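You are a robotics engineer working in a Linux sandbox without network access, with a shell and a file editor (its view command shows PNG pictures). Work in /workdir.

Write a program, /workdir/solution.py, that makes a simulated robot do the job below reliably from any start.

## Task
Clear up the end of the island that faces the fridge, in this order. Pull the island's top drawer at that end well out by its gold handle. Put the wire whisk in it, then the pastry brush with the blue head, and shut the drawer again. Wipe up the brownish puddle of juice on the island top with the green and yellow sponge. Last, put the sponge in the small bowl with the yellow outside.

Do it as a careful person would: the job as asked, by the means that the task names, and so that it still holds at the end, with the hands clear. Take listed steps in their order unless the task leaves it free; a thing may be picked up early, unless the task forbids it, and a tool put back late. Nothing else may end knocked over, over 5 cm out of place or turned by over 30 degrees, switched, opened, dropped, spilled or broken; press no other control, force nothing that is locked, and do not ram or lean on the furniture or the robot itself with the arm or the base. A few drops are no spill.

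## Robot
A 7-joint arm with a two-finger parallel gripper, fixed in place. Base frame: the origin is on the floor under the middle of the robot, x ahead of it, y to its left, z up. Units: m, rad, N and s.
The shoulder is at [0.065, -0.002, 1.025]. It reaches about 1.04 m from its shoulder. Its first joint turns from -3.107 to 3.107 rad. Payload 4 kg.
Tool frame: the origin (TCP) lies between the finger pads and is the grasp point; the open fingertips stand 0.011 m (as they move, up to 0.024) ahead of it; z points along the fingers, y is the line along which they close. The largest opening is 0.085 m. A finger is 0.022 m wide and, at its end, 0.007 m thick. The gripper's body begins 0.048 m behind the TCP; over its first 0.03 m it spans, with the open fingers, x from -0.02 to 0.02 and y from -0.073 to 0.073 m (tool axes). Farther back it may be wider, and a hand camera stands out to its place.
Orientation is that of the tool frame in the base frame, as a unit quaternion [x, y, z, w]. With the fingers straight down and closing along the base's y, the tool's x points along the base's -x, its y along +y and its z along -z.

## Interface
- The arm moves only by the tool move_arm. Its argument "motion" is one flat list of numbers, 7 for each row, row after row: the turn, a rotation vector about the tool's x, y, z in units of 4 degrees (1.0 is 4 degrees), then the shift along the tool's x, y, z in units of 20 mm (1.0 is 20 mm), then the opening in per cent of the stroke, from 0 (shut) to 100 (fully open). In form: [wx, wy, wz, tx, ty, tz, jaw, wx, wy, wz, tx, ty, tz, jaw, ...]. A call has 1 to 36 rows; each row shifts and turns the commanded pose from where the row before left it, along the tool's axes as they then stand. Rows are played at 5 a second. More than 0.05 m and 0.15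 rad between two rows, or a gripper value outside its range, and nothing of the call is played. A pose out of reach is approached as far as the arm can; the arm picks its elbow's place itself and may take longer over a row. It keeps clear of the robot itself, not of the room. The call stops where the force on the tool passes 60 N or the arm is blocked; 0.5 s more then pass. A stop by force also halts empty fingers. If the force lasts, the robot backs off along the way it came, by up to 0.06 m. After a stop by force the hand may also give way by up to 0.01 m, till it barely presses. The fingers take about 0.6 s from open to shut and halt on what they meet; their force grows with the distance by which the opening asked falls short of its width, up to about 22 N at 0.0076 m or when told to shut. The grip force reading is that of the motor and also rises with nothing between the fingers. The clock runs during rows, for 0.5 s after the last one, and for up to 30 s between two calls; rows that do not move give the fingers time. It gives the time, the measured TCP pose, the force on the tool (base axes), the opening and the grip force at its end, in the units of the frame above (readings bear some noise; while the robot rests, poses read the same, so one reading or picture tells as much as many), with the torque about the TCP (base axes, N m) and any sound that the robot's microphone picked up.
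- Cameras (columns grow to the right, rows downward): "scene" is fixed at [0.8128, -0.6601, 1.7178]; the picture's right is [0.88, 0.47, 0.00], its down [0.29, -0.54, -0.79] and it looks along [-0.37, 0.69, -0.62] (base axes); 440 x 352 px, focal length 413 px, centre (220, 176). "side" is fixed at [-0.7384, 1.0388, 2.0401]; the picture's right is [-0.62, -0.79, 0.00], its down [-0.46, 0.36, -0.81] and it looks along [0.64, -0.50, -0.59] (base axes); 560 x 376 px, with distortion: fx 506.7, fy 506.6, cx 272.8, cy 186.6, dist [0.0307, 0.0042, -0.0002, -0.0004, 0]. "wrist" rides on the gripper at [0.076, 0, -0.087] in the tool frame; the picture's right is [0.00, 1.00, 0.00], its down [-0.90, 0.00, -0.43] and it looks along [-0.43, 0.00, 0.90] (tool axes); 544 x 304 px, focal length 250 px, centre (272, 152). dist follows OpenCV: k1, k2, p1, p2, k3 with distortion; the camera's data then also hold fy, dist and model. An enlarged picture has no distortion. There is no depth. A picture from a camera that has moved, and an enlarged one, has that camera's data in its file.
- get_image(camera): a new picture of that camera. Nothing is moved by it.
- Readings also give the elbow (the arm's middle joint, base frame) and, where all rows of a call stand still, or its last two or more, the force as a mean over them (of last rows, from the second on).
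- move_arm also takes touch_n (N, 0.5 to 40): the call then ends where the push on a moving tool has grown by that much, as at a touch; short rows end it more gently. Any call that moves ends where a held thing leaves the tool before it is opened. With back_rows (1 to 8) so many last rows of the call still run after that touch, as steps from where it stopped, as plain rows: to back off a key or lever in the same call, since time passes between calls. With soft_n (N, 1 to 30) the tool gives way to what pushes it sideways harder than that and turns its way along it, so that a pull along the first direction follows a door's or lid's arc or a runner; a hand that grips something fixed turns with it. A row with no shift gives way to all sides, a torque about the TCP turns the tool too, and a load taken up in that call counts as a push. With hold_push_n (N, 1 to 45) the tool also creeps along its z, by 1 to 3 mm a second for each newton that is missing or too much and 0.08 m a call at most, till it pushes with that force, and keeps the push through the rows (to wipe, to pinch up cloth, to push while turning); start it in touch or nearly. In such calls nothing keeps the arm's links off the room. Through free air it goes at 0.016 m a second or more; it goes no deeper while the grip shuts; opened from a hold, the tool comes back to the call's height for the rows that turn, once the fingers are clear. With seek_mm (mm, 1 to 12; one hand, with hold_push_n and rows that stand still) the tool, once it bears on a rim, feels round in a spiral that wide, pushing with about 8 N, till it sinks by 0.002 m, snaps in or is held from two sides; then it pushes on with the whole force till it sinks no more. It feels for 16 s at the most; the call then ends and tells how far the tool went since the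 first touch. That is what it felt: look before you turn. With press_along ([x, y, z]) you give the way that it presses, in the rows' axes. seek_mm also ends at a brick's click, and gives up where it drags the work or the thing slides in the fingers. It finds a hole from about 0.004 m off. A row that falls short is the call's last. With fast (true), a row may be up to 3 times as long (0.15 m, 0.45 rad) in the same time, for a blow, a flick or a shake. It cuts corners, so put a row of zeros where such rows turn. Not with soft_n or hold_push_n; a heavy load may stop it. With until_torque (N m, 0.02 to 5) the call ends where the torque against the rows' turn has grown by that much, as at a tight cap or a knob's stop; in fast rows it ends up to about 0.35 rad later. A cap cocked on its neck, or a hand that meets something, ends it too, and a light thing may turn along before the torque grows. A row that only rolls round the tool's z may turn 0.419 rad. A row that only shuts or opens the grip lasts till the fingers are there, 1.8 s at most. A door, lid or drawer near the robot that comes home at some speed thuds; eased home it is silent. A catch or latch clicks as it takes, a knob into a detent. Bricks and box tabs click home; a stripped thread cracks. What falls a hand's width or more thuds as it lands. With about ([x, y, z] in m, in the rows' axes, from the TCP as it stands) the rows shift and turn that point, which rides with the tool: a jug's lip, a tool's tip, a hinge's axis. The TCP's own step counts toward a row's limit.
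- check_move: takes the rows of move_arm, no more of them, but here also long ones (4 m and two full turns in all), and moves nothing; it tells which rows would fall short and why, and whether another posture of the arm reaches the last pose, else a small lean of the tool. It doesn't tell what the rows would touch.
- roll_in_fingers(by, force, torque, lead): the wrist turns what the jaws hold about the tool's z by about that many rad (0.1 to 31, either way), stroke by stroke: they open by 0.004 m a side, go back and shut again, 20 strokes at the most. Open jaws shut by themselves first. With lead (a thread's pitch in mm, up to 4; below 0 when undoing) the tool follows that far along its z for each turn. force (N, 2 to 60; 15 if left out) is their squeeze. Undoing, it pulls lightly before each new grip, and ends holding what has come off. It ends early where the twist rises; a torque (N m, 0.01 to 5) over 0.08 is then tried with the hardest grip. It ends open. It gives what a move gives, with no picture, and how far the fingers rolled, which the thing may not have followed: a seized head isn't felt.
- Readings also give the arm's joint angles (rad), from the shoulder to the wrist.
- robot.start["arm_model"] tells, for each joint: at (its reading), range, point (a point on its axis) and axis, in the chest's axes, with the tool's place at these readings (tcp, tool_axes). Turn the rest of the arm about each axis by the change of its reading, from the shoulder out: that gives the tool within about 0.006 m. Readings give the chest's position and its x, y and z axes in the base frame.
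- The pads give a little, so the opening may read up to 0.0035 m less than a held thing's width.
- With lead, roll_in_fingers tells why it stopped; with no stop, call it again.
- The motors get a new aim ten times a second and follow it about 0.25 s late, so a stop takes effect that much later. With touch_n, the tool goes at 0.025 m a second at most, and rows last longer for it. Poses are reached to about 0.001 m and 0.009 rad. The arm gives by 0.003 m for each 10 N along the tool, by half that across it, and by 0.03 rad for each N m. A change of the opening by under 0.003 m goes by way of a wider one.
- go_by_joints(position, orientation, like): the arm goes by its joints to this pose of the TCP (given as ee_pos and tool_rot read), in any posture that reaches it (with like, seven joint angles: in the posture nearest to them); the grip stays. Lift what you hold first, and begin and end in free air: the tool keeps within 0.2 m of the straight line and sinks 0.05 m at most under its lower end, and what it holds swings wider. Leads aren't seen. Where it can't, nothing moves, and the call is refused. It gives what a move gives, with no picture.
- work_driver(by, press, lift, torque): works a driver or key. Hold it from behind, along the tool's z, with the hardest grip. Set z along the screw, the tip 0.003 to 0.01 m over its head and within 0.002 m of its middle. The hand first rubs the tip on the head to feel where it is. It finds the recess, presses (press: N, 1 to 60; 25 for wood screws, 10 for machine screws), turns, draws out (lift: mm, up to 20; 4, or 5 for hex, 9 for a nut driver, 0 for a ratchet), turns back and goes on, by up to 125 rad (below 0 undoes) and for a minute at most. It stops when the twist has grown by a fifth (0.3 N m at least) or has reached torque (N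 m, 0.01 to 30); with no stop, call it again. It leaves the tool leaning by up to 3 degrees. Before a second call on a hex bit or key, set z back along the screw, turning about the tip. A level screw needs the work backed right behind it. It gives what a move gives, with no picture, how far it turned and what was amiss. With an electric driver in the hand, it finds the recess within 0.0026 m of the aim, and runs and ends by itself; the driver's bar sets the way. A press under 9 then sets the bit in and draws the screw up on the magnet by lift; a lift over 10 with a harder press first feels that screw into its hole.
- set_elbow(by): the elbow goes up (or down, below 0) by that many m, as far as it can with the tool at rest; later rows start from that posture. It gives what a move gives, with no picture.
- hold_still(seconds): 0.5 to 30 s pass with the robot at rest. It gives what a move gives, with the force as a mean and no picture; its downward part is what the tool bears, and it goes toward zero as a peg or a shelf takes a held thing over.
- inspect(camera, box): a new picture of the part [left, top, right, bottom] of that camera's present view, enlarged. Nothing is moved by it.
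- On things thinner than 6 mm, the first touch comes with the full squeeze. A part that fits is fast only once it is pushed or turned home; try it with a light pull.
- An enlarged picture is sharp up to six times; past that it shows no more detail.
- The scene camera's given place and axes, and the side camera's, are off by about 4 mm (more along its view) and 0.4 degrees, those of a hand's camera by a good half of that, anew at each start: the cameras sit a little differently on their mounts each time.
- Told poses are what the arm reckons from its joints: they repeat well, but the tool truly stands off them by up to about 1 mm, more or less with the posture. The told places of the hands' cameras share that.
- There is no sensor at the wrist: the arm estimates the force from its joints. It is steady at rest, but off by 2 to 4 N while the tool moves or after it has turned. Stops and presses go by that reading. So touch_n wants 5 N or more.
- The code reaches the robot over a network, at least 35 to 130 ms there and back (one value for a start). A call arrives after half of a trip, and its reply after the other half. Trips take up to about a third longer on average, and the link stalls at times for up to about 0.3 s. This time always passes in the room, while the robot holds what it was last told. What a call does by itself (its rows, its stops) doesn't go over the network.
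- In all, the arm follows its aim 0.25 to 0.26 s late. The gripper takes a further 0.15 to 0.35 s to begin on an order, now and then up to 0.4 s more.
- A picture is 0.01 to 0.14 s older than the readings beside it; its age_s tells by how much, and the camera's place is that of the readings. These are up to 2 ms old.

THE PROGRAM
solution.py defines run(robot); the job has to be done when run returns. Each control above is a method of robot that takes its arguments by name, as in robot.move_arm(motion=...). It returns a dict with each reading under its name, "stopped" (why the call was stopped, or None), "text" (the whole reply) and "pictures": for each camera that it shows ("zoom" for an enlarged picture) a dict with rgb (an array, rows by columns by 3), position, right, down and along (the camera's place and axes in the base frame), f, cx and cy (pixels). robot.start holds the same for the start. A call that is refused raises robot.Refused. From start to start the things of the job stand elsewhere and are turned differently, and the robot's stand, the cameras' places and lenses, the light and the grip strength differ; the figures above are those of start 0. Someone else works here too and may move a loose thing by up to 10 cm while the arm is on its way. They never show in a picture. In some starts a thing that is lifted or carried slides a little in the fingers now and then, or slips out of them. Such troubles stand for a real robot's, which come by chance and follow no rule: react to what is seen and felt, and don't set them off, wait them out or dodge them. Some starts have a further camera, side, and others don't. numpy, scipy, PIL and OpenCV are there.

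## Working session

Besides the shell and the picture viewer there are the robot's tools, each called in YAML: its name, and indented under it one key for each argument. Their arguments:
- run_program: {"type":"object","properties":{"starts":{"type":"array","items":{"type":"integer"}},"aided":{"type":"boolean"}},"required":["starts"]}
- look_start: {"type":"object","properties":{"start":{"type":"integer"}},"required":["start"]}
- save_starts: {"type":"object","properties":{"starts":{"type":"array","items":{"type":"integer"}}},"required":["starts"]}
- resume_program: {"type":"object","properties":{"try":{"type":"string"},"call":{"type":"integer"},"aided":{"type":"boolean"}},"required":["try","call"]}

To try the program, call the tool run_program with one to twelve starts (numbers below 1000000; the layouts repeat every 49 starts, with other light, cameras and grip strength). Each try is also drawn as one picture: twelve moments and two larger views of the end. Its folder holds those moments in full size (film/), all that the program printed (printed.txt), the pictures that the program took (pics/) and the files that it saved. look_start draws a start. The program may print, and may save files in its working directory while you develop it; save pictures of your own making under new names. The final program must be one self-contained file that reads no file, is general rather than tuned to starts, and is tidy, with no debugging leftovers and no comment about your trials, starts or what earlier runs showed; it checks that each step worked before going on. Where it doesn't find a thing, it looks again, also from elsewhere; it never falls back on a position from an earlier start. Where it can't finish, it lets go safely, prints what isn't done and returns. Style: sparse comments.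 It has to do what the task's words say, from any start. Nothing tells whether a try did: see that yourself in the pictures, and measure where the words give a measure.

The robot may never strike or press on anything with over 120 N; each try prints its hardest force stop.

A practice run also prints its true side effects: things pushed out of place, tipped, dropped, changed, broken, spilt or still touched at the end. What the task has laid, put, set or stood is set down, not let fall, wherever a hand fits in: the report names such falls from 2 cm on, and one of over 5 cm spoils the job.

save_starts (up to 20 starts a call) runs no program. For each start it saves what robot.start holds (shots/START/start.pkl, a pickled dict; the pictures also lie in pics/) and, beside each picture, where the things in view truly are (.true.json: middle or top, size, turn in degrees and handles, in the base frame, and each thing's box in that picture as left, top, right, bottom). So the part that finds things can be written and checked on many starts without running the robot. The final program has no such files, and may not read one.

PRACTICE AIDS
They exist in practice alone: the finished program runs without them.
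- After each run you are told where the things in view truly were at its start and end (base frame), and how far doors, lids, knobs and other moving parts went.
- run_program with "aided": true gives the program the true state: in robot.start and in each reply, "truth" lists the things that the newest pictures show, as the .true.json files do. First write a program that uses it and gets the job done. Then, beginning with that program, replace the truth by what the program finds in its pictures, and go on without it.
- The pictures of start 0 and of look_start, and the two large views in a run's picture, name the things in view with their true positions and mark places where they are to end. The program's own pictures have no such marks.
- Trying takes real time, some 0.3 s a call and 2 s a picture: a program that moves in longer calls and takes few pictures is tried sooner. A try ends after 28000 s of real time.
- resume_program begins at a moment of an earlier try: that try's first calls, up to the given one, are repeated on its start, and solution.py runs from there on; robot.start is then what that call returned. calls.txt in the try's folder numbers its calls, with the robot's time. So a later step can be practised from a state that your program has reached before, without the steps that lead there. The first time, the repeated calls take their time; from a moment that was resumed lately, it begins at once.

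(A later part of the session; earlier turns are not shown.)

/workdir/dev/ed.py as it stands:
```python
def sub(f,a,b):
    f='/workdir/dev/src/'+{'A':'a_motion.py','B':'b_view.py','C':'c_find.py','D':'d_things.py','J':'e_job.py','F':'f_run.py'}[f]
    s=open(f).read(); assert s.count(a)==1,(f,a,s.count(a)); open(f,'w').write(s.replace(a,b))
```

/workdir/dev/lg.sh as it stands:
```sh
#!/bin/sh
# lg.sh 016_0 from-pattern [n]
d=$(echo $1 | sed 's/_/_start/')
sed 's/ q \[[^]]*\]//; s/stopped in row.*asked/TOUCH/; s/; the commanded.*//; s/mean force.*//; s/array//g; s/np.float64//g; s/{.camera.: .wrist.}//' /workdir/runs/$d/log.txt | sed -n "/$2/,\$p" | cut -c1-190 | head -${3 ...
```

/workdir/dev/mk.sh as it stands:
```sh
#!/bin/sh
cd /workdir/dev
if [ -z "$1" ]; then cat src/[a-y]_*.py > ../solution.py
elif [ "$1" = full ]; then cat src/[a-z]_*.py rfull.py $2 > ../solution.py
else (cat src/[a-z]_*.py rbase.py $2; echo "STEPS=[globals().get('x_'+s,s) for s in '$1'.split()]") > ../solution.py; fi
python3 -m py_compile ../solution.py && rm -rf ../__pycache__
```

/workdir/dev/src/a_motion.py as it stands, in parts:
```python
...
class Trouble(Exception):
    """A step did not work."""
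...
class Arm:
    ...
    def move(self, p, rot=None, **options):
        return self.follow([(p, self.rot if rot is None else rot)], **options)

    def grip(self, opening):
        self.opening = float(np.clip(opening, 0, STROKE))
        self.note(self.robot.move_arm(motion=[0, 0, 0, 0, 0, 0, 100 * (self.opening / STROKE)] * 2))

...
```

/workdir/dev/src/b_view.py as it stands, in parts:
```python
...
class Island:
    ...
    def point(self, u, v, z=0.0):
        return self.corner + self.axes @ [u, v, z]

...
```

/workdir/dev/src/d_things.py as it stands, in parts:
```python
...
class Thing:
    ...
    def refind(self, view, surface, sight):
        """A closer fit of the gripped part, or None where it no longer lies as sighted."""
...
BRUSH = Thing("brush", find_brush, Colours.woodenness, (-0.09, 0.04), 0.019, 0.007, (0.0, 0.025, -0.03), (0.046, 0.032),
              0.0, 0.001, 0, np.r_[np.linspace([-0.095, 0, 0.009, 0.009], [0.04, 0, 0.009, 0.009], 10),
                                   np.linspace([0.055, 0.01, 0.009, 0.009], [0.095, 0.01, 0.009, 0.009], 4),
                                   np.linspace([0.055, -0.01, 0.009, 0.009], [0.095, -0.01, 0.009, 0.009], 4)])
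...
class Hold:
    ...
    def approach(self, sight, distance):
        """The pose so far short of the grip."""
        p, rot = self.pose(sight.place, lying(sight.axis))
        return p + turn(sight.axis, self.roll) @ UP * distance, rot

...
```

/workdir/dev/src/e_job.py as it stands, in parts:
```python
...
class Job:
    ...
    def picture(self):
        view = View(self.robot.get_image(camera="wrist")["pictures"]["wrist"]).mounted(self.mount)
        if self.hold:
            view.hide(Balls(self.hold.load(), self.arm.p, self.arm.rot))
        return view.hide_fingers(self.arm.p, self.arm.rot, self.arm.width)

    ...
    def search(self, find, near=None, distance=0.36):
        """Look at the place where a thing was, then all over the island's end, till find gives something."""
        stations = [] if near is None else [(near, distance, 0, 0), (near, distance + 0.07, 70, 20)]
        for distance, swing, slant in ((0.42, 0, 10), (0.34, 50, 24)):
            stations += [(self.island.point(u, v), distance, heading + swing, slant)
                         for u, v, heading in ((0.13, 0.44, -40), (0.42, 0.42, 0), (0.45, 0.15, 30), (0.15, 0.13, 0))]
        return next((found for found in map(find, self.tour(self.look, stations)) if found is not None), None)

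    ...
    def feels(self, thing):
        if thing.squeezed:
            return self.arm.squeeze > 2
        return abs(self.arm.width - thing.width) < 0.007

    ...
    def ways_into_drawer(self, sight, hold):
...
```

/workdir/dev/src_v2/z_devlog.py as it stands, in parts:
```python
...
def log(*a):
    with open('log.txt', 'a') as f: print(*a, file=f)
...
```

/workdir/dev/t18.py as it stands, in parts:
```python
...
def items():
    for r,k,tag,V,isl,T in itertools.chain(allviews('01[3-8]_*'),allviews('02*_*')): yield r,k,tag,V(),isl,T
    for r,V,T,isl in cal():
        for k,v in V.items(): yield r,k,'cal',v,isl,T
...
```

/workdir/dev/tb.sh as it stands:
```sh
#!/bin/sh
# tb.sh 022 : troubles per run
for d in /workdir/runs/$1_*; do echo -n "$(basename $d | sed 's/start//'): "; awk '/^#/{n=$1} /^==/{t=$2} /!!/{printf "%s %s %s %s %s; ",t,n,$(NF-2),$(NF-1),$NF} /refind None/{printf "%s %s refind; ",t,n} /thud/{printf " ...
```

```bash
cd /workdir/dev; ./tb.sh 034
```

```text
034_249: 
034_250: 
034_252: brush #91 was not found; 
034_260: 
034_267: 
034_279: 
034_280: 
034_285: 
034_287: whisk #54 whisk slipped out; brush #86 brush slipped out; brush #97 THUD; brush #97 brush slipped out; 
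034_288: whisk #42 refind; whisk #43 THUD; 
034_289: 
034_313: whisk #60 refind; whisk #60 refind; whisk #60 refind; whisk #60 refind; whisk #60 refind; brush #129 not be gripped; brush #211 not be gripped; 
```

```bash
cd /workdir/dev; echo 287; ./lg.sh 034_287 '== whisk' 900 | sed '/== shut/,$d' | grep -vE "rank|go_b|follow_bowl|resting" | cut -c1-230; ./lg.sh 034_287 '== put' 900 | grep -vE "rank|go_b" | cut -c1-200
```

```text
287
== whisk
#39 90.1 move 12  [0.594, 0.4148, 1.1071] F [0.7, -1.0, 0.6] w 0.0852 0.0  
#41 94.5 move 12  [0.3254, 0.6537, 1.1903] F [-0.3, -1.8, 0.0] w 0.0852 0.0  
#43 get_image 
#44 100.5 move 12  [0.3312, 0.6742, 1.1494] F [0.3, -0.9, 0.9] w 0.0852 0.1  
#46 get_image 
   > locate (([0.3706, 0.6952, 0.9104]), ([0.0073, 1.    , 0.    ]), 2.47) 3.0s
#47 113.4 move 8  [0.3724, 0.7135, 1.0178] F [-2.1, -1.2, 1.0] w 0.0464 0.0  
#49 get_image 
   > refind (([0.3706, 0.6952, 0.9104]), ([-0.014 ,  0.9999,  0.    ]), 0.69) 0.1s
   MOVED 50 whisk [0.365 0.839 0.937] by [-5. 69.  0.] in tool [92. -3. 94.] 90.0
#50 115.5 move 2  [0.3699, 0.7137, 0.9765] F [-1.0, -1.5, 1.9] w 0.0464 0.1  
   MOVED 51 whisk [0.363 0.857 0.937] by [-2. 18.  0.] in tool [126.  -6.  67.] 90.0
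#51 117.7 move 8 {'touch_n': 8} [0.3709, 0.7141, 0.9371] F [0.3, 1.1, -1.9] w 0.0464 0.0  
   MOVED 52 whisk [0.365 0.857 0.937] by [2. 0. 0.] in tool [126.  -4.  67.] 91.0
#52 119.2 move 2  [0.3709, 0.714, 0.9371] F [0.7, 1.2, -1.4] w 0.0208 32.9  
   MOVED 53 whisk [0.365 0.858 0.98 ] by [ 0.  1. 43.] in tool [117.  -3.  88.] 91.0
#53 120.8 move 5  [0.3699, 0.7137, 1.003] F [0.5, -1.1, -1.2] w 0.0208 33.0  
   MOVED 54 whisk [0.487 0.717 0.937] by [ 122. -141.  -43.] in tool [ 70. -77. 131.] 69.0
   MOVED 54 cereal bowl [0.631 0.786 0.944] by [ 8. -7.  0.] in tool [204. -19. 196.] 90.0
#54 123.1 move 20  [0.4635, 0.565, 1.0031] F [1.8, 0.4, -1.4] w 0.0 26.4  stopped in row 9: the held thing left the tool
   !! Trouble the whisk slipped out
#55 124.0 move 1  [0.4616, 0.5673, 1.0201] F [-0.7, -1.2, -0.7] w 0.0 26.3  
#56 125.9 move 6  [0.439, 0.525, 1.1491] F [-0.8, 2.3, -0.6] w 0.0852 0.1  
#58 get_image 
#59 131.0 move 4  [0.4359, 0.629, 1.1497] F [-0.6, -0.1, -1.7] w 0.0852 0.1  
#60 get_image 
   > locate (([0.4615, 0.6466, 0.9104]), ([0.3388, 0.9408, 0.    ]), 2.77) 3.7s
#61 143.5 move 8  [0.4688, 0.6638, 1.0176] F [1.3, 0.7, -1.2] w 0.0464 0.0  
#62 get_image 
   > refind (([0.4633, 0.6459, 0.9104]), ([0.3341, 0.9425, 0.    ]), 0.64) 0.1s
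#63 144.8 move 2  [0.4695, 0.6639, 0.9758] F [0.0, 0.7, -2.2] w 0.0464 0.1  
#64 146.9 move 8 {'touch_n': 8} [0.4698, 0.6637, 0.9369] F [-0.3, -0.5, 0.1] w 0.0464 0.2  
#65 148.3 move 2  [0.4693, 0.6637, 0.9378] F [-0.9, -1.8, 2.2] w 0.02 32.5  
   MOVED 66 whisk [0.486 0.718 1.02 ] by [-1.  1. 83.] in tool [50. -0. 27.] 70.0
#66 150.1 move 6  [0.4677, 0.6644, 1.0214] F [1.5, -1.0, -0.4] w 0.02 32.9  
   MOVED 67 whisk [0.618 0.262 1.024] by [ 132. -456.    4.] in tool [50. -1. 27.] -1.0
#67 154.0 move 17  [0.5617, 0.2611, 1.0241] F [0.8, -0.1, 1.0] w 0.02 33.0  
   MOVED 68 whisk [0.621 0.262 0.843] by [   3.    0. -181.] in tool [50. -1. 27.] -1.0
#68 161.8 move 36 {'touch_n': 7} [0.5645, 0.2611, 0.8434] F [-2.2, -0.5, -3.1] w 0.02 32.0  
   MOVED 69 whisk [0.622 0.262 0.771] by [  1.   0. -72.] in tool [49. -1. 27.] -1.0
#69 165.7 move 20 {'touch_n': 7} [0.5658, 0.2611, 0.7714] F [-0.2, -0.4, 2.8] w 0.02 32.5  TOUCH
   MOVED 70 whisk [0.622 0.265 0.769] by [ 0.  3. -2.] in tool [47. -3. 30.] -1.0
#70 167.1 move 2  [0.5662, 0.2615, 0.7723] F [-0.2, 0.5, 4.4] w 0.0296 0.1  
#71 170.4 move 14  [0.5634, 0.2598, 1.0226] F [0.9, 0.1, 2.1] w 0.03 0.1  
#72 172.8 move 8  [0.6092, 0.1804, 1.0341] F [1.9, 0.4, 2.9] w 0.0852 0.1  
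#74 176.1 move 8  [0.6191, 0.096, 1.0808] F [1.6, -1.1, 1.1] w 0.0852 0.0  
#76 get_image 
   > in drawer whisk (([0.5494, 0.2661, 0.7415]), ([ 1.   , -0.001,  0.   ]), 2.95)
== brush
#77 182.0 move 12  [0.5832, 0.3802, 1.1496] F [1.4, -1.5, 2.6] w 0.0852 0.0  
#79 get_image 
   > locate (([0.6591, 0.433 , 0.9104]), ([0.8718, 0.4898, 0.    ]), 1.35) 0.6s
#80 196.1 move 8  [0.6499, 0.4282, 1.017] F [0.2, -1.7, 3.0] w 0.0464 0.0  
#81 get_image 
   > refind (([0.6584, 0.4342, 0.9104]), ([0.8601, 0.5101, 0.    ]), 0.75) 0.1s
#82 197.2 move 2  [0.6494, 0.4285, 0.9761] F [1.8, -0.6, 2.7] w 0.0464 0.1  
#83 199.4 move 8 {'touch_n': 8} [0.65, 0.4292, 0.9365] F [-0.9, -2.0, -1.2] w 0.0464 0.2  
#84 200.9 move 2  [0.6494, 0.4297, 0.9375] F [-0.4, -0.5, -0.5] w 0.018 32.9  
   MOVED 85 pastry brush [0.661 0.434 0.944] by [ 1. -2. 28.] in tool [ 0.  0. 25.] 31.0
#85 201.9 move 2  [0.6506, 0.428, 0.9664] F [-3.2, -0.5, -2.4] w 0.018 32.7  
   MOVED 86 pastry brush [0.648 0.422 0.916] by [-13. -12. -28.] in tool [ 13. -40.  64.] 17.0
#86 204.0 move 18  [0.6063, 0.3822, 0.9657] F [0.3, -2.5, -0.7] w 0.0 26.7  stopped in row 8: the held thing left the tool
   !! Trouble the brush slipped out
#87 205.0 move 2  [0.6039, 0.3851, 1.0197] F [-1.3, -0.3, -2.1] w 0.0 26.8  
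#88 207.5 move 8  [0.5812, 0.3585, 1.163] F [-1.5, 2.3, -0.5] w 0.0852 0.1  
#89 get_image 
   > locate (([0.6469, 0.4197, 0.9104]), ([0.9523, 0.3051, 0.    ]), 1.38) 0.7s
#90 219.8 move 8  [0.6421, 0.4184, 1.0165] F [0.0, -1.7, -0.7] w 0.0464 0.1  
#92 get_image 
   > refind (([0.6466, 0.4205, 0.9104]), ([0.9545, 0.2983, 0.    ]), 0.74) 0.1s
#93 222.2 move 2  [0.6428, 0.4191, 0.9773] F [-2.3, -1.0, 0.6] w 0.0464 0.1  
#94 224.6 move 9 {'touch_n': 8} [0.6424, 0.4185, 0.9358] F [0.2, 0.1, 0.1] w 0.0464 0.0  
   MOVED 95 pastry brush [0.648 0.42  0.916] by [ 0. -2.  0.] in tool [ 1.  0. 22.] 18.0
#95 226.3 move 2  [0.642, 0.4184, 0.9368] F [1.9, -0.8, 2.3] w 0.02 32.9  
   MOVED 96 pastry brush [0.648 0.421 0.944] by [ 0.  1. 28.] in tool [ 1. -0. 23.] 18.0
#96 227.4 move 2  [0.6416, 0.4187, 0.9655] F [0.6, -1.6, -2.0] w 0.02 32.3  
   MOVED 97 pastry brush [0.616 0.31  0.747] by [ -32. -111. -197.] in tool [-50. -79. 214.] -1.0
#97 230.0 move 15  [0.6106, 0.2329, 0.9677] F [4.5, -3.7, -0.6] w 0.0 16.9  heard: thud | stopped in row 11: the held thing left the tool
   !! Trouble the brush slipped out
#98 231.0 move 2  [0.6093, 0.236, 1.0203] F [1.2, -0.2, -2.5] w 0.0 16.9  
#99 233.4 move 8  [0.6169, 0.1649, 1.0372] F [-1.0, -1.3, -1.2] w 0.0852 0.1  
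#101 236.8 move 8  [0.6196, 0.096, 1.0801] F [1.1, -0.4, -0.5] w 0.0852 0.0  
#103 get_image 
   > in drawer brush (([0.6144, 0.3091, 0.7415]), ([ 0.9999, -0.0158,  0.    ]), 1.31)
== put
   MOVED 136 sponge [0.602 0.626 1.013] by [-57. 143.  31.] in tool [-4. -0. 26.] None
#136 316.2 move 7  [0.5896, 0.6195, 1.0352] F [4.4, -2.0, -1.5] w 0.034 8.0  
#137 get_image 
   > follow_bowl True 0.1s
   MOVED 138 sponge [0.635 0.796 1.024] by [ 33. 170.  11.] in tool [-4.  0. 26.] None
#138 319.9 move 10  [0.6223, 0.7789, 1.0391] F [0.9, -3.0, 0.9] w 0.034 7.7  
   MOVED 139 sponge [0.636 0.793 0.96 ] by [  1.  -3. -64.] in tool [-4.  0. 25.] None
#139 323.1 move 13 {'touch_n': 6} [0.6236, 0.7764, 0.9747] F [2.8, 0.7, -2.8] w 0.034 7.7  
#140 get_image 
   MOVED 141 sponge [0.638 0.795 0.954] by [ 2.  2. -6.] in tool [-10.   1.  31.] None
#141 324.6 move 2  [0.6239, 0.7762, 0.9765] F [2.1, -0.7, -0.5] w 0.07 0.1  
#142 326.3 move 5  [0.6227, 0.7762, 1.0669] F [0.7, -0.8, -0.8] w 0.07 0.1  
#143 328.4 move 6  [0.5485, 0.6714, 1.1243] F [0.0, 1.5, -1.2] w 0.0848 0.1  
#145 get_image 
   > follow_bowl True 0.0s
   > sponge_in_bowl True 0.3s
```

```bash
cd /workdir/dev; echo 288; ./lg.sh 034_288 '== whisk' 900 | sed '/== brush/,$d' | grep -vE "rank|go_b|follow_bowl|resting" | cut -c1-200;  echo 252; ./lg.sh 034_252 '== brush' 900 | sed '/== shut/,$d' | grep -E "locate|!!|MOVED|touch_n|refind|in drawer|thud" | cut -c1-200; echo 313;  ./lg.sh 034_313 '== brush' 900 | sed '/== shut/,$d' | grep -A1 -E "touch_n': 8" | grep -v '^--' | cut -c1-130
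```

```text
288
== whisk
#35 80.5 move 10  [0.4522, 0.5136, 1.137] F [0.0, -2.1, 0.7] w 0.0852 0.2  
#36 83.5 move 12  [0.2012, 0.7176, 1.2072] F [1.8, -2.2, 1.3] w 0.0852 0.1  
#37 get_image 
#38 86.5 move 4  [0.1589, 0.7185, 1.1503] F [2.6, -0.9, 0.3] w 0.0852 0.1  
#40 get_image 
   > locate (([0.1721, 0.747 , 0.9104]), ([-0.,  1., -0.]), 2.95) 3.1s
   MOVED 41 whisk [0.256 0.81  0.936] by [ 86. -10.  -1.] in tool [ 0. 84. 93.] 53.0
#41 97.2 move 8  [0.172, 0.7659, 1.0178] F [-0.6, -1.5, -0.8] w 0.0464 0.1  
   MOVED 42 whisk [0.248 0.822 0.94 ] by [-8. 12.  4.] in tool [13. 76. 95.] 48.0
#42 get_image 
   > refind None 0.1s
   MOVED 43 whisk [0.328 0.813 0.929] by [ 80.  -9. -11.] in tool [-16. 154. 247.] 94.0
#43 99.2 move 5  [0.1596, 0.7186, 1.1479] F [0.4, -2.3, 0.4] w 0.0852 0.0  heard: thud, thud
#44 get_image 
#45 103.6 move 12  [0.189, 0.659, 1.1979] F [-0.9, -0.4, 0.0] w 0.0852 0.1  
#47 get_image 
#48 110.1 move 12  [0.2771, 0.7057, 1.1231] F [-0.1, -3.2, 0.4] w 0.0852 0.1  
#50 get_image 
#51 115.6 move 7  [0.2914, 0.6789, 1.1902] F [0.0, -0.9, 0.3] w 0.0852 0.0  
#53 get_image 
   > locate (([0.3205, 0.7404, 0.9104]), ([0.0577, 0.9983, 0.    ]), 2.14) 5.9s
#54 126.9 move 8  [0.3217, 0.759, 1.0178] F [1.2, -2.6, 1.1] w 0.0464 0.0  
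#55 get_image 
   > refind (([0.3187, 0.7405, 0.9104]), ([0.0091, 1.    , 0.    ]), 0.6) 0.1s
#56 128.0 move 2  [0.3195, 0.7593, 0.9771] F [1.1, -2.5, 1.7] w 0.0464 0.1  
#57 130.3 move 9 {'touch_n': 8} [0.3187, 0.7591, 0.936] F [-1.8, 0.4, -0.1] w 0.0464 0.0  
   MOVED 58 whisk [0.325 0.813 0.93 ] by [-3.  0.  1.] in tool [44.  5. 32.] 94.0
#58 131.7 move 2  [0.3191, 0.759, 0.9376] F [-1.4, -0.9, 1.1] w 0.02 25.8  
   MOVED 59 whisk [0.328 0.813 0.993] by [ 3.  0. 63.] in tool [44.  6. 33.] 94.0
#59 133.2 move 5  [0.3212, 0.7591, 1.0015] F [-1.9, -1.6, -1.6] w 0.02 25.8  
   MOVED 60 whisk [0.334 0.331 0.999] by [   6. -482.    6.] in tool [45.  7. 32.] -174.0
#60 137.6 move 19  [0.3888, 0.323, 1.0037] F [-3.1, 5.3, -2.0] w 0.02 26.1  
   MOVED 61 whisk [0.331 0.332 0.819] by [  -3.    1. -180.] in tool [45.  7. 32.] -175.0
#61 145.4 move 36 {'touch_n': 7} [0.3859, 0.3228, 0.8239] F [-0.3, -1.4, 1.3] w 0.02 26.1  
   MOVED 62 whisk [0.331 0.35  0.766] by [  0.  18. -53.] in tool [45.  8. 32.] -175.0
#62 148.8 move 17 {'touch_n': 7} [0.3858, 0.3407, 0.7707] F [-1.6, 0.1, -1.8] w 0.02 25.5  TOUCH
   MOVED 63 whisk [0.332 0.356 0.762] by [ 1.  6. -4.] in tool [42. 12. 37.] -176.0
#63 150.2 move 2  [0.3867, 0.3413, 0.7714] F [-1.4, 1.3, 1.9] w 0.03 0.0  
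   MOVED 64 whisk [0.332 0.358 0.761] by [ 0.  2. -1.] in tool [-66. -24. 241.] -177.0
#64 153.3 move 13  [0.3865, 0.3224, 1.0033] F [-0.9, -0.6, -0.8] w 0.03 0.0  
#65 157.3 move 16  [0.4204, 0.2537, 1.0792] F [1.2, -2.0, -4.2] w 0.0852 0.0  
#66 get_image 
   > in drawer whisk (([0.4015, 0.3508, 0.7405]), ([-0.9994,  0.0344, -0.    ]), 2.78)
252
   > locate None 4.9s
   !! Missing the brush was not found
   > in drawer brush (([0.2097, 0.4079, 0.7426]), ([-1.    , -0.0022,  0.    ]), 0.68)
313
#75 188.5 move 9 {'touch_n': 8} [0.0789, 0.3532, 0.94] F [-2.4, 1.4, -0.9] w 0.032 0.1  
   MOVED 76 pastry brush [0.134 0.4   0.919] by [ 2. -2.  3.] in tool [-63.  -4.  42.] 48.0
#87 227.9 move 9 {'touch_n': 8} [0.0819, 0.3493, 0.9398] F [-0.4, 0.3, 1.5] w 0.0323 0.3  
   MOVED 88 pastry brush [0.137 0.398 0.919] by [ 2. -1.  3.] in tool [-65.  -4.  42.] 49.0
#105 272.6 move 8 {'touch_n': 8} [0.0855, 0.3468, 0.9395] F [-1.1, -0.9, -0.7] w 0.0323 0.2  
   MOVED 106 pastry brush [0.141 0.395 0.919] by [ 2. -2.  3.] in tool [-65.  -4.  42.] 48.0
#116 309.0 move 9 {'touch_n': 8} [0.0871, 0.346, 0.9396] F [-1.0, 0.0, 1.9] w 0.0323 0.1  
   MOVED 117 pastry brush [0.141 0.395 0.919] by [ 2. -2.  3.] in tool [-64.  -4.  42.] 50.0
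#126 337.1 move 8 {'touch_n': 8} [0.0902, 0.3435, 0.9397] F [1.4, -1.8, 0.4] w 0.0323 0.1  
   MOVED 127 pastry brush [0.143 0.394 0.916] by [ 2. -2.  0.] in tool [-64.  -3.  46.] 52.0
#145 386.2 move 9 {'touch_n': 8} [0.1011, 0.328, 0.9387] F [-0.3, -2.2, 0.5] w 0.0323 0.0  
   MOVED 146 pastry brush [0.141 0.397 0.919] by [-3.  3.  3.] in tool [-57.   3.  60.] 52.0
#160 428.1 move 8 {'touch_n': 8} [0.0944, 0.3336, 0.9397] F [0.3, -2.6, 0.6] w 0.0323 0.0  
   MOVED 161 pastry brush [0.135 0.402 0.919] by [-2.  2.  3.] in tool [-58.   2.  59.] 53.0
#175 467.8 move 8 {'touch_n': 8} [0.083, 0.3432, 0.9401] F [-0.6, 0.3, 2.8] w 0.0323 0.3  
   MOVED 176 pastry brush [0.137 0.401 0.919] by [ 2. -1.  3.] in tool [-57.  -4.  60.] 54.0
#191 511.4 move 8 {'touch_n': 8} [0.0917, 0.3452, 0.9407] F [-0.4, 1.4, 0.5] w 0.0323 0.1  
   MOVED 192 pastry brush [0.142 0.398 0.916] by [ 3. -1.  0.] in tool [-63.  -4.  45.] 54.0
#208 556.0 move 8 {'touch_n': 8} [0.0956, 0.3419, 0.9395] F [0.1, 1.2, 1.3] w 0.0323 0.0  
   MOVED 209 pastry brush [0.144 0.397 0.919] by [ 2. -1.  3.] in tool [-65.  -3.  42.] 56.0
#219 588.5 move 8 {'touch_n': 8} [0.0996, 0.3412, 0.9403] F [1.3, -0.4, 0.2] w 0.0323 0.1  
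   MOVED 220 pastry brush [0.147 0.396 0.916] by [ 3. -2.  0.] in tool [-62.  -4.  45.] 58.0
#232 626.7 move 9 {'touch_n': 8} [0.1044, 0.338, 0.9397] F [1.9, 1.3, 2.8] w 0.032 0.0  
   MOVED 233 pastry brush [0.15  0.395 0.919] by [ 2. -1.  3.] in tool [-64.  -4.  42.] 59.0
#243 660.6 move 9 {'touch_n': 8} [0.1154, 0.3339, 0.9397] F [-1.4, 1.0, 2.3] w 0.0323 0.0  
#244 662.1 move 2  [0.1148, 0.334, 0.9418] F [-0.8, 0.8, 1.7] w 0.0 25.4  
#270 725.5 move 9 {'touch_n': 8} [0.129, 0.3198, 0.936] F [0.9, -0.6, 0.8] w 0.0464 0.0  
#271 727.2 move 2  [0.1291, 0.3201, 0.9351] F [1.0, -0.6, -0.2] w 0.0176 35.1  
```

```bash
cd /workdir/dev; cat > t48.py <<'E'
import glob,re,numpy as np,sys
name=sys.argv[1]; tag=name.split()[-1]
rows=[]
for f in sorted(glob.glob('/workdir/runs/0[123][0-9]_*/log.txt')):
    L=open(f).read().split('\n'); sec=None
    for i,l in enumerate(L):
        if l.startswith('=='): sec=l.split()[1]
        if sec==tag and "touch_n': 8" in l:
            nxt=[x for x in L[i+1:i+16]]
            calls=[k for k,x in enumerate(nxt) if x.startswith('#')]
            if len(calls)<3: continue
            w=re.search(r' w ([\d.]+) ([\d.]+)',nxt[calls[0]])
            if not w or not .012<float(w[1])<.026: continue
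            m=[re.search(r'in tool \[(.*?)\]',x)[1].split() for x in nxt[calls[0]:calls[1]] if 'MOVED' in x and name in x]
            end=next((k for k,x in enumerate(nxt) if 'get_image' in x),16)
            slip=any('slipped' in x or 'left the tool' in x for x in nxt[:end]); thud=any('thud' in x for x in nxt[:end])
            allm=[' '.join(re.search(r'in tool \[(.*?)\]',x)[1].split()) for x in nxt[calls[0]:end] if 'MOVED' in x and name in x]
            if m: rows.append((f.split('/')[3],[float(a) for a in m[0]],float(w[1]),float(w[2]),slip,thud,allm[1:4]))
print(len(rows))
from collections import Counter
print(sorted(Counter(int(r[1][2]) for r in rows if abs(r[1][0])<4).items()))
for r in rows:
    if r[4]: print(r)
E
python3 t48.py 'pastry brush'; python3 t48.py whisk;  ./lg.sh 034_252 '== open' 900 | sed '/== shut/,$d' | grep -E "==|MOVED|thud" | cut -c1-150
```

```text
98
[(18, 5), (19, 16), (20, 17), (21, 2), (23, 2), (24, 1), (25, 1), (43, 1), (45, 1), (64, 1)]
('022_start119', [4.0, -0.0, 19.0], 0.0196, 29.1, True, False, ['4. 0. 19.', '21. 18. 164.'])
('022_start120', [-3.0, -1.0, 20.0], 0.02, 34.8, True, False, ['-18. -36. 48.'])
('022_start129', [5.0, 0.0, 20.0], 0.0196, 38.3, True, False, ['-94. -22. 67.'])
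('022_start129', [-18.0, 1.0, 20.0], 0.0236, 38.4, True, False, ['8. 65. 63.'])
('023_start140', [5.0, -1.0, 22.0], 0.0197, 36.0, True, False, ['83. -18. 73.'])
('023_start140', [4.0, -1.0, 21.0], 0.0197, 35.4, True, False, ['-10. -101. 50.'])
('029_start180', [-4.0, -0.0, 20.0], 0.02, 33.7, True, False, ['-3. 0. 19.', '-7. 0. 42.'])
('030_start190', [1.0, -2.0, 45.0], 0.02, 25.9, True, False, ['22. -21. 49.'])
('033_start215', [0.0, 1.0, 43.0], 0.02, 38.8, True, False, ['1. 1. 48.'])
('033_start264', [-61.0, -4.0, 50.0], 0.0173, 24.7, True, False, ['-37. 10. 114.'])
('034_start287', [0.0, 0.0, 25.0], 0.018, 32.9, True, False, ['13. -40. 64.'])
('034_start287', [1.0, -0.0, 23.0], 0.02, 32.9, True, True, ['-50. -79. 214.'])
94
[]
('022_start119', [-28.0, 1.0, -26.0], 0.0204, 28.8, True, True, ['-27. 1. -27.', '-126. 41. 85.'])
('022_start124', [42.0, 4.0, 41.0], 0.02, 35.1, True, False, ['35. 0. 68.'])
('022_start126', [49.0, -3.0, 3.0], 0.0209, 39.8, True, False, ['48. -2. 3.', '41. -10. 58.'])
('022_start136', [49.0, -1.0, 25.0], 0.0201, 36.9, True, False, ['101. -18. 117.'])
('023_start140', [16.0, -1.0, 80.0], 0.0199, 35.2, True, False, [])
('023_start140', [22.0, -6.0, 83.0], 0.0199, 35.7, True, False, [])
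('030_start191', [48.0, -1.0, 25.0], 0.02, 36.8, True, True, ['35. 2. 24.', '-74. -71. 194.'])
('030_start194', [48.0, -0.0, 12.0], 0.0201, 26.8, True, True, ['48. -2. 13.', '-2. 44. 167.'])
('033_start215', [97.0, -1.0, 51.0], 0.0208, 38.8, True, False, ['47. -113. 120.'])
('034_start287', [117.0, -3.0, 88.0], 0.0208, 32.9, True, False, ['70. -77. 131.'])
== open
== whisk
   MOVED 42 whisk [0.166 0.834 0.937] by [-4. 14.  0.] in tool [ 23.  -4. 103.] 90.0
   MOVED 43 whisk [0.16  0.862 0.937] by [-6. 28.  0.] in tool [ 48. -10. 117.] 90.0
   MOVED 44 whisk [0.152 0.897 0.937] by [-8. 35.  0.] in tool [100. -11.  97.] 90.0
   MOVED 46 whisk [0.158 0.898 0.937] by [6. 1. 0.] in tool [117.  -4.  64.] 93.0
   MOVED 47 whisk [0.161 0.898 0.972] by [ 3.  0. 35.] in tool [114.  -3.  72.] 93.0
   MOVED 48 whisk [0.256 0.331 0.946] by [  95. -567.  -26.] in tool [98. -2. 98.] 175.0
   MOVED 48 pastry brush [0.218 0.36  0.843] by [  46. -104.  -73.] in tool [ 81.   2. 211.] 71.0
   MOVED 49 whisk [0.261 0.319 0.84 ] by [   5.  -12. -106.] in tool [126.   3.  34.] -177.0
   MOVED 50 whisk [0.27  0.328 0.819] by [  9.   9. -21.] in tool [127.   1.  13.] -174.0
== brush
```

```bash
cd /workdir/dev; cat > e9.py <<'E'
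from ed import sub
sub('D','''    rolls = (0, 14, -14) if by_end else (0, 14, -14, 28, -28, 40, -40)
    for flip, pitch, roll in itertools.product((1, -1), (-28, -14, 0, 14, 28, 42), rolls):
''','''    for flip, pitch, roll in itertools.product((1, -1), (-28, -14, 0, 14, 28, 42), (0, 14, -14, 28, -28, 40, -40)):
''')
sub('D','''              0.0, 0.001, 0, np.r_[np.linspace([-0.095, 0, 0.009, 0.009], [0.04, 0, 0.009, 0.009], 10),
                                   np.linspace([0.055, 0.01, 0.009, 0.009], [0.095, 0.01, 0.009, 0.009], 4),
                                   np.linspace([0.055, -0.01, 0.009, 0.009], [0.095, -0.01, 0.009, 0.009], 4)])''',
'''              0.0, -0.001, 0, np.r_[np.linspace([-0.095, 0, 0.009, 0.009], [0.04, 0, 0.009, 0.009], 10),
                                    np.linspace([0.055, 0.01, 0.009, 0.009], [0.095, 0.01, 0.009, 0.009], 4),
                                    np.linspace([0.055, -0.01, 0.009, 0.009], [0.095, -0.01, 0.009, 0.009], 4)])''')
sub('J','''    def ways_into_drawer(self, sight, hold):
''','''    def ways_into_drawer(self, sight, hold):
        """None for a rolled hold of the flat brush, which is too unsure."""
        if hold.thing is BRUSH and hold.roll:
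            return
''')
sub('J','self.island.point(0.3, 0.3) - sight.place','self.island.point(0.15, 0.15) - sight.place')
sub('J','turned and a little farther in,','turned and a little shifted,')
sub('J','''            sight = thing.refind(self.picture(), self.island, sight) or (sight if seen_twice else None)
            if sight is None:
                continue
            arm.opening, (grip, rot) = hold.opening, hold.approach(sight, 0)
            if arm.move(*hold.approach(sight, 0.04)):
                arm.move(grip, rot, step=0.005, touch_n=8)
            if np.linalg.norm(arm.p - grip) < 0.005:
                arm.grip(thing.squeezed)
                if self.feels(thing):
                    self.hold, self.set_down_at = hold, (arm.p, arm.rot)
                    return way[2:]
                arm.grip(hold.opening)
            arm.move(*hold.approach(sight, 0.08))
        raise Trouble(f"the {thing.name} could not be gripped")
''','''            closer = thing.refind(self.picture(), self.island, sight)
            if (closer or seen_twice) and self.grasp(hold, closer or sight, seen_twice):
                return way[2:]
        raise Trouble(f"the {thing.name} could not be gripped")

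    def grasp(self, hold, sight, sure):
        """Lower the hand round the thing, and shut it if that still lies there."""
        arm, thing, (grip, rot) = self.arm, hold.thing, hold.approach(sight, 0)
        arm.opening = hold.opening
        if arm.move(*hold.approach(sight, 0.04)):
            arm.move(grip, rot, step=0.005, touch_n=8)
        if np.linalg.norm(arm.p - grip) < 0.005 and (thing.refind(self.picture(), self.island, sight) or sure):
            arm.grip(thing.squeezed)
            if self.feels(thing):
                self.hold, self.set_down_at = hold, (arm.p, arm.rot)
                return True
            arm.grip(hold.opening)
        arm.move(*hold.approach(sight, 0.08))
        return False
''')
E
python3 e9.py; awk 'length>120{print FILENAME":"FNR}' src/[a-y]_*.py; ./mk.sh full; (time python3 mc.py 3 brush whisk bowl sponge) > mc.out 2>&1 &
```

```text
(no output)
```

run_program:
  starts: [252,287,313,215,264,300,302,305]
  aided: true

```text
start 252: the program ran to its end; ended at 266 s after 116 calls; force stops 0; side effects: none; picture: runs/035_start252/film.png
truly, at the start (base frame, m): left top drawer middle [0.518, 0.604, 0.766], slid to 0.0 (shut 0.0, open 0.46); whisk middle [0.17, 0.82, 0.937], turned 90.0 degrees; pastry brush middle [0.172, 0.464, 0.916], turned -27.0 degrees; sponge middle [0.276, 0.6, 0.926]; cereal bowl middle [0.312, 0.86, 0.944], turned 97.0 degrees
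truly, at the end (base frame, m): left top drawer middle [0.518, 0.604, 0.766], slid to 0.0 (shut 0.0, open 0.46); whisk middle [0.329, 0.524, 0.769], turned 180.0 degrees; pastry brush middle [0.517, 0.5, 0.748], turned -1.0 degrees; sponge middle [0.31, 0.863, 0.951]; cereal bowl middle [0.312, 0.86, 0.944], turned 97.0 degrees; apple middle [0.237, 1.091, 0.955], turned 0.0 degrees; serving bowl middle [0.27, 1.1, 0.96], turned 0.0 degrees; orange middle [0.303, 1.121, 0.956], turned 39.0 degrees
truly, parts that move: left top drawer slides from 0 (shut) to 460 (open) mm: 0 at the start, 0 to 182.5 on the way, 0 at the end; kitchen scale tare button slides from 0 (shut) to 2 (open) mm: -0 at the start, -0 to -0 on the way, -0 at the end; left pantry door turns from 0 (shut) to 95 (open) degrees: 0 at the start, 0 to 0 on the way, 0 at the end; right pantry door turns from 0 (shut) to 105 (open) degrees: 0 at the start, 0 to 0 on the way, 0 at the end
17 20 22 17 9 21 10 All done.

start 287: the program ran to its end; ended at 284 s after 119 calls; force stops 0; side effects: pastry brush was dropped, not set down; pastry brush was let fall 13 cm into its place; picture: runs/035_start287/film.png
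truly, at the start (base frame, m): left top drawer middle [0.718, 0.554, 0.766], slid to 0.0 (shut 0.0, open 0.46); whisk middle [0.37, 0.77, 0.937], turned 90.0 degrees; pastry brush middle [0.66, 0.436, 0.916], turned 31.0 degrees; sponge middle [0.376, 0.551, 0.926]; cereal bowl middle [0.623, 0.793, 0.944], turned 81.0 degrees
truly, at the end (base frame, m): left top drawer middle [0.718, 0.554, 0.766], slid to 0.0001 (shut 0.0, open 0.46); whisk middle [0.621, 0.66, 0.769], turned -1.0 degrees; pastry brush middle [0.681, 0.704, 0.747], turned -8.0 degrees; sponge middle [0.629, 0.802, 0.953]; cereal bowl middle [0.623, 0.793, 0.944], turned 80.0 degrees; lemon middle [0.8, 0.92, 0.938], turned 0.0 degrees; apple middle [0.437, 1.041, 0.955], turned 0.0 degrees; serving bowl middle [0.47, 1.05, 0.96], turned 0.0 degrees; orange middle [0.503, 1.071, 0.956], turned 39.0 degrees; water jug middle [0.72, 1.05, 1.015], turned -60.0 degrees; kitchen scale middle [0.92, 0.77, 0.919], turned 0.0 degrees
truly, parts that move: left top drawer slides from 0 (shut) to 460 (open) mm: 0 at the start, 0 to 395.9 on the way, 0.1 at the end; left pantry door turns from 0 (shut) to 95 (open) degrees: 0 at the start, 0 to 0 on the way, 0 at the end; right pantry door turns from 0 (shut) to 105 (open) degrees: 0 at the start, 0 to 0 on the way, 0 at the end; kitchen scale tare button slides from 0 (shut) to 2 (open) mm: -0 at the start, -0 to -0 on the way, -0 at the end; dial turns from 0 (shut) to 355 (open) degrees: 0 at the start, 0 to 0 on the way, 0 at the end
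17 21 24 17 11 20 9 All done.

start 313: the program ran to its end; ended at 326 s after 143 calls; force stops 0; side effects: none; picture: runs/035_start313/film.png
truly, at the start (base frame, m): left top drawer middle [0.468, 0.554, 0.766], slid to 0.0 (shut 0.0, open 0.46); whisk middle [0.12, 0.77, 0.937], turned 90.0 degrees; pastry brush middle [0.132, 0.402, 0.916], turned 48.0 degrees; sponge middle [0.17, 0.56, 0.926]; cereal bowl middle [0.347, 0.792, 0.944], turned -116.0 degrees
truly, at the end (base frame, m): left top drawer middle [0.468, 0.554, 0.766], slid to 0.0 (shut 0.0, open 0.46); whisk middle [0.359, 0.531, 0.769], turned 86.0 degrees; pastry brush middle [0.415, 0.494, 0.748], turned 72.0 degrees; sponge middle [0.348, 0.795, 0.951]; cereal bowl middle [0.347, 0.792, 0.944], turned -116.0 degrees; lemon middle [0.55, 0.92, 0.938], turned 0.0 degrees; serving bowl middle [0.22, 1.05, 0.96], turned 0.0 degrees; apple middle [0.187, 1.041, 0.955], turned 0.0 degrees; water jug middle [0.47, 1.05, 1.015], turned -60.0 degrees; orange middle [0.253, 1.071, 0.956], turned 39.0 degrees; kitchen scale middle [0.67, 0.77, 0.919], turned 0.0 degrees
truly, parts that move: left top drawer slides from 0 (shut) to 460 (open) mm: 0 at the start, 0 to 132.5 on the way, 0 at the end; kitchen scale tare button slides from 0 (shut) to 2 (open) mm: -0 at the start, -0 to -0 on the way, -0 at the end; right pantry door turns from 0 (shut) to 105 (open) degrees: 0 at the start, 0 to 0 on the way, 0 at the end; left pantry door turns from 0 (shut) to 95 (open) degrees: 0 at the start, 0 to 0 on the way, 0 at the end; dial turns from 0 (shut) to 355 (open) degrees: 0 at the start, 0 to 0 on the way, 0 at the end
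21 21 23 39 9 21 9 All done.

start 215: the program ran to its end; ended at 360 s after 159 calls; force stops 0; side effects: pastry brush was let fall 2 cm into its place; picture: runs/035_start215/film.png
truly, at the start (base frame, m): left top drawer middle [0.468, 0.554, 0.766], slid to 0.0 (shut 0.0, open 0.46); whisk middle [0.12, 0.77, 0.937], turned 90.0 degrees; pastry brush middle [0.132, 0.402, 0.916], turned 48.0 degrees; sponge middle [0.17, 0.56, 0.926]; cereal bowl middle [0.347, 0.792, 0.944], turned -116.0 degrees
truly, at the end (base frame, m): left top drawer middle [0.468, 0.554, 0.766], slid to 0.0 (shut 0.0, open 0.46); whisk middle [0.329, 0.538, 0.769], turned 78.0 degrees; pastry brush middle [0.463, 0.509, 0.748], turned 75.0 degrees; sponge middle [0.348, 0.794, 0.951]; cereal bowl middle [0.347, 0.792, 0.944], turned -117.0 degrees; lemon middle [0.55, 0.92, 0.938], turned 0.0 degrees; serving bowl middle [0.22, 1.05, 0.96], turned 0.0 degrees; apple middle [0.187, 1.041, 0.955], turned 0.0 degrees; water jug middle [0.47, 1.05, 1.015], turned -60.0 degrees; orange middle [0.253, 1.071, 0.956], turned 39.0 degrees; kitchen scale middle [0.67, 0.77, 0.919], turned 0.0 degrees
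truly, parts that move: left top drawer slides from 0 (shut) to 460 (open) mm: 0 at the start, 0 to 132.5 on the way, 0 at the end; kitchen scale tare button slides from 0 (shut) to 2 (open) mm: -0 at the start, -0 to -0 on the way, -0 at the end; left pantry door turns from 0 (shut) to 95 (open) degrees: 0 at the start, 0 to 0 on the way, 0 at the end; right pantry door turns from 0 (shut) to 105 (open) degrees: 0 at the start, 0 to 0 on the way, 0 at the end
20 23 25 46 10 23 12 All done.

start 264: the program ran to its end; ended at 330 s after 146 calls; force stops 0; side effects: pastry brush was let fall 2 cm into its place; picture: runs/035_start264/film.png
truly, at the start (base frame, m): left top drawer middle [0.468, 0.554, 0.766], slid to 0.0 (shut 0.0, open 0.46); whisk middle [0.12, 0.77, 0.937], turned 90.0 degrees; pastry brush middle [0.132, 0.402, 0.916], turned 48.0 degrees; sponge middle [0.17, 0.56, 0.926]; cereal bowl middle [0.347, 0.792, 0.944], turned -116.0 degrees
truly, at the end (base frame, m): left top drawer middle [0.468, 0.554, 0.766], slid to 0.0 (shut 0.0, open 0.46); whisk middle [0.339, 0.527, 0.769], turned 71.0 degrees; pastry brush middle [0.453, 0.496, 0.748], turned 79.0 degrees; sponge middle [0.347, 0.794, 0.95]; cereal bowl middle [0.347, 0.792, 0.944], turned -116.0 degrees; lemon middle [0.55, 0.92, 0.938], turned 0.0 degrees; serving bowl middle [0.22, 1.05, 0.96], turned 0.0 degrees; apple middle [0.187, 1.041, 0.955], turned 0.0 degrees; water jug middle [0.47, 1.05, 1.015], turned -60.0 degrees; orange middle [0.253, 1.071, 0.956], turned 39.0 degrees; kitchen scale middle [0.67, 0.77, 0.919], turned 0.0 degrees
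truly, parts that move: left top drawer slides from 0 (shut) to 460 (open) mm: 0 at the start, 0 to 132.5 on the way, 0 at the end; kitchen scale tare button slides from 0 (shut) to 2 (open) mm: -0 at the start, -0 to -0 on the way, -0 at the end; left pantry door turns from 0 (shut) to 95 (open) degrees: 0 at the start, 0 to 0 on the way, 0 at the end; right pantry door turns from 0 (shut) to 105 (open) degrees: 0 at the start, 0 to 0 on the way, 0 at the end; dial turns from 0 (shut) to 355 (open) degrees: 0 at the start, 0 to 0 on the way, 0 at the end
20 21 25 39 11 21 9 All done.

start 300: the program ran to its end; ended at 171 s after 81 calls; force stops 0; side effects: none; picture: runs/035_start300/film.png
truly, at the start (base frame, m): left top drawer middle [0.418, 0.504, 0.766], slid to 0.0 (shut 0.0, open 0.46); whisk middle [0.07, 0.72, 0.937], turned 90.0 degrees; pastry brush middle [0.166, 0.342, 0.916], turned -31.0 degrees; sponge middle [0.042, 0.509, 0.926]; cereal bowl middle [0.303, 0.77, 0.944], turned 174.0 degrees
truly, at the end (base frame, m): left top drawer middle [0.418, 0.504, 0.766], slid to 0.0 (shut 0.0, open 0.46); whisk middle [0.07, 0.72, 0.937], turned 90.0 degrees; pastry brush middle [0.166, 0.342, 0.916], turned -31.0 degrees; sponge middle [0.305, 0.771, 0.951]; cereal bowl middle [0.303, 0.77, 0.944], turned 174.0 degrees; lemon middle [0.5, 0.87, 0.938], turned 0.0 degrees; water jug middle [0.42, 1.0, 1.015], turned -60.0 degrees; serving bowl middle [0.17, 1.0, 0.96], turned 0.0 degrees; apple middle [0.137, 0.991, 0.955], turned 0.0 degrees; orange middle [0.203, 1.021, 0.956], turned 39.0 degrees; kitchen scale middle [0.62, 0.72, 0.919], turned 0.0 degrees
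truly, parts that move: left top drawer slides from 0 (shut) to 460 (open) mm: 0 at the start, 0 to 82.5 on the way, 0 at the end; kitchen scale tare button slides from 0 (shut) to 2 (open) mm: -0 at the start, -0 to -0 on the way, -0 at the end; right pantry door turns from 0 (shut) to 105 (open) degrees: 0 at the start, 0 to 0 on the way, 0 at the end; left pantry door turns from 0 (shut) to 95 (open) degrees: 0 at the start, 0 to 0 on the way, 0 at the end; dial turns from 0 (shut) to 355 (open) degrees: 0 at the start, 0 to 0 on the way, 0 at the end
22 17 8 23 10 Not done: pulling the drawer well out and putting the whisk and the brush in (it meets the robot's pedestal after 0.08 m, too little for the hand)

start 302: the program ran to its end; ended at 414 s after 182 calls; force stops 0; side effects: none; picture: runs/035_start302/film.png
truly, at the start (base frame, m): left top drawer middle [0.568, 0.554, 0.766], slid to 0.0 (shut 0.0, open 0.46); whisk middle [0.22, 0.77, 0.937], turned 90.0 degrees; pastry brush middle [0.323, 0.444, 0.916], turned 2.0 degrees; sponge middle [0.216, 0.553, 0.926]; cereal bowl middle [0.448, 0.812, 0.944], turned -86.0 degrees
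truly, at the end (base frame, m): left top drawer middle [0.568, 0.554, 0.766], slid to 0.0 (shut 0.0, open 0.46); whisk middle [0.402, 0.757, 0.756], turned 161.0 degrees; pastry brush middle [0.397, 0.645, 0.748], turned -1.0 degrees; sponge middle [0.453, 0.822, 0.953]; cereal bowl middle [0.448, 0.812, 0.944], turned -86.0 degrees; lemon middle [0.65, 0.92, 0.938], turned 0.0 degrees; apple middle [0.287, 1.041, 0.955], turned 0.0 degrees; serving bowl middle [0.32, 1.05, 0.96], turned 0.0 degrees; orange middle [0.353, 1.071, 0.956], turned 39.0 degrees; water jug middle [0.57, 1.05, 1.015], turned -60.0 degrees; kitchen scale middle [0.77, 0.77, 0.919], turned 0.0 degrees
truly, parts that move: left top drawer slides from 0 (shut) to 460 (open) mm: 0 at the start, 0 to 397.8 on the way, 0 at the end; kitchen scale tare button slides from 0 (shut) to 2 (open) mm: -0 at the start, -0 to -0 on the way, -0 at the end; right pantry door turns from 0 (shut) to 105 (open) degrees: 0 at the start, 0 to 0 on the way, 0 at the end; left pantry door turns from 0 (shut) to 95 (open) degrees: 0 at the start, 0 to 0 on the way, 0 at the end; dial turns from 0 (shut) to 355 (open) degrees: 0 at the start, 0 to 0 on the way, 0 at the end
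19 22 78 20 12 21 10 Not done: putting the whisk in the drawer (the whisk was not found)

start 305: the program ran to its end; ended at 336 s after 139 calls; force stops 0; side effects: none; picture: runs/035_start305/film.png
truly, at the start (base frame, m): left top drawer middle [0.793, -0.151, 0.766], slid to 0.0 (shut 0.0, open 0.46); whisk middle [0.622, 0.21, 0.937], turned 41.0 degrees; pastry brush middle [0.595, -0.059, 0.916], turned 141.0 degrees; sponge middle [0.535, -0.148, 0.926]; cereal bowl middle [0.832, 0.142, 0.944], turned -68.0 degrees
truly, at the end (base frame, m): left top drawer middle [0.793, -0.151, 0.766], slid to 0.0004 (shut 0.0, open 0.46); whisk middle [0.761, 0.049, 0.769], turned -46.0 degrees; pastry brush middle [0.713, -0.103, 0.747], turned 123.0 degrees; sponge middle [0.833, 0.141, 0.951]; cereal bowl middle [0.832, 0.142, 0.944], turned -68.0 degrees; apple middle [0.939, 0.392, 0.955], turned -45.0 degrees; serving bowl middle [0.969, 0.375, 0.96], turned -45.0 degrees; orange middle [1.007, 0.367, 0.956], turned -6.0 degrees; lemon middle [1.11, 0.05, 0.938], turned -45.0 degrees; water jug middle [1.145, 0.198, 1.015], turned -105.0 degrees
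truly, parts that move: left top drawer slides from 0 (shut) to 460 (open) mm: 0 at the start, 0 to 401.3 on the way, 0.4 at the end; kitchen scale tare button slides from 0 (shut) to 2 (open) mm: -0 at the start, -0 to -0 on the way, -0 at the end; left pantry door turns from 0 (shut) to 95 (open) degrees: 0 at the start, 0 to 0 on the way, 0 at the end; right pantry door turns from 0 (shut) to 105 (open) degrees: 0 at the start, 0 to 0 on the way, 0 at the end
24 20 35 15 14 21 10 All done.
```

```bash
cd /workdir/dev; ./tb.sh 035; cat mc.out
```

```text
035_215: brush #70 no way there; 
035_252: 
035_264: brush #68 no way there; 
035_287: brush #73 brush slipped out; 
035_300: open #39 for the hand; 
035_302: whisk #60 THUD; whisk #61 whisk slipped out; whisk #107 was not found; 
035_305: brush #90 THUD; brush #90 brush slipped out; 
035_313: brush #67 no way there; 
0.00887475250507101
brush 96 [2.2 2.5 3. ] []
```

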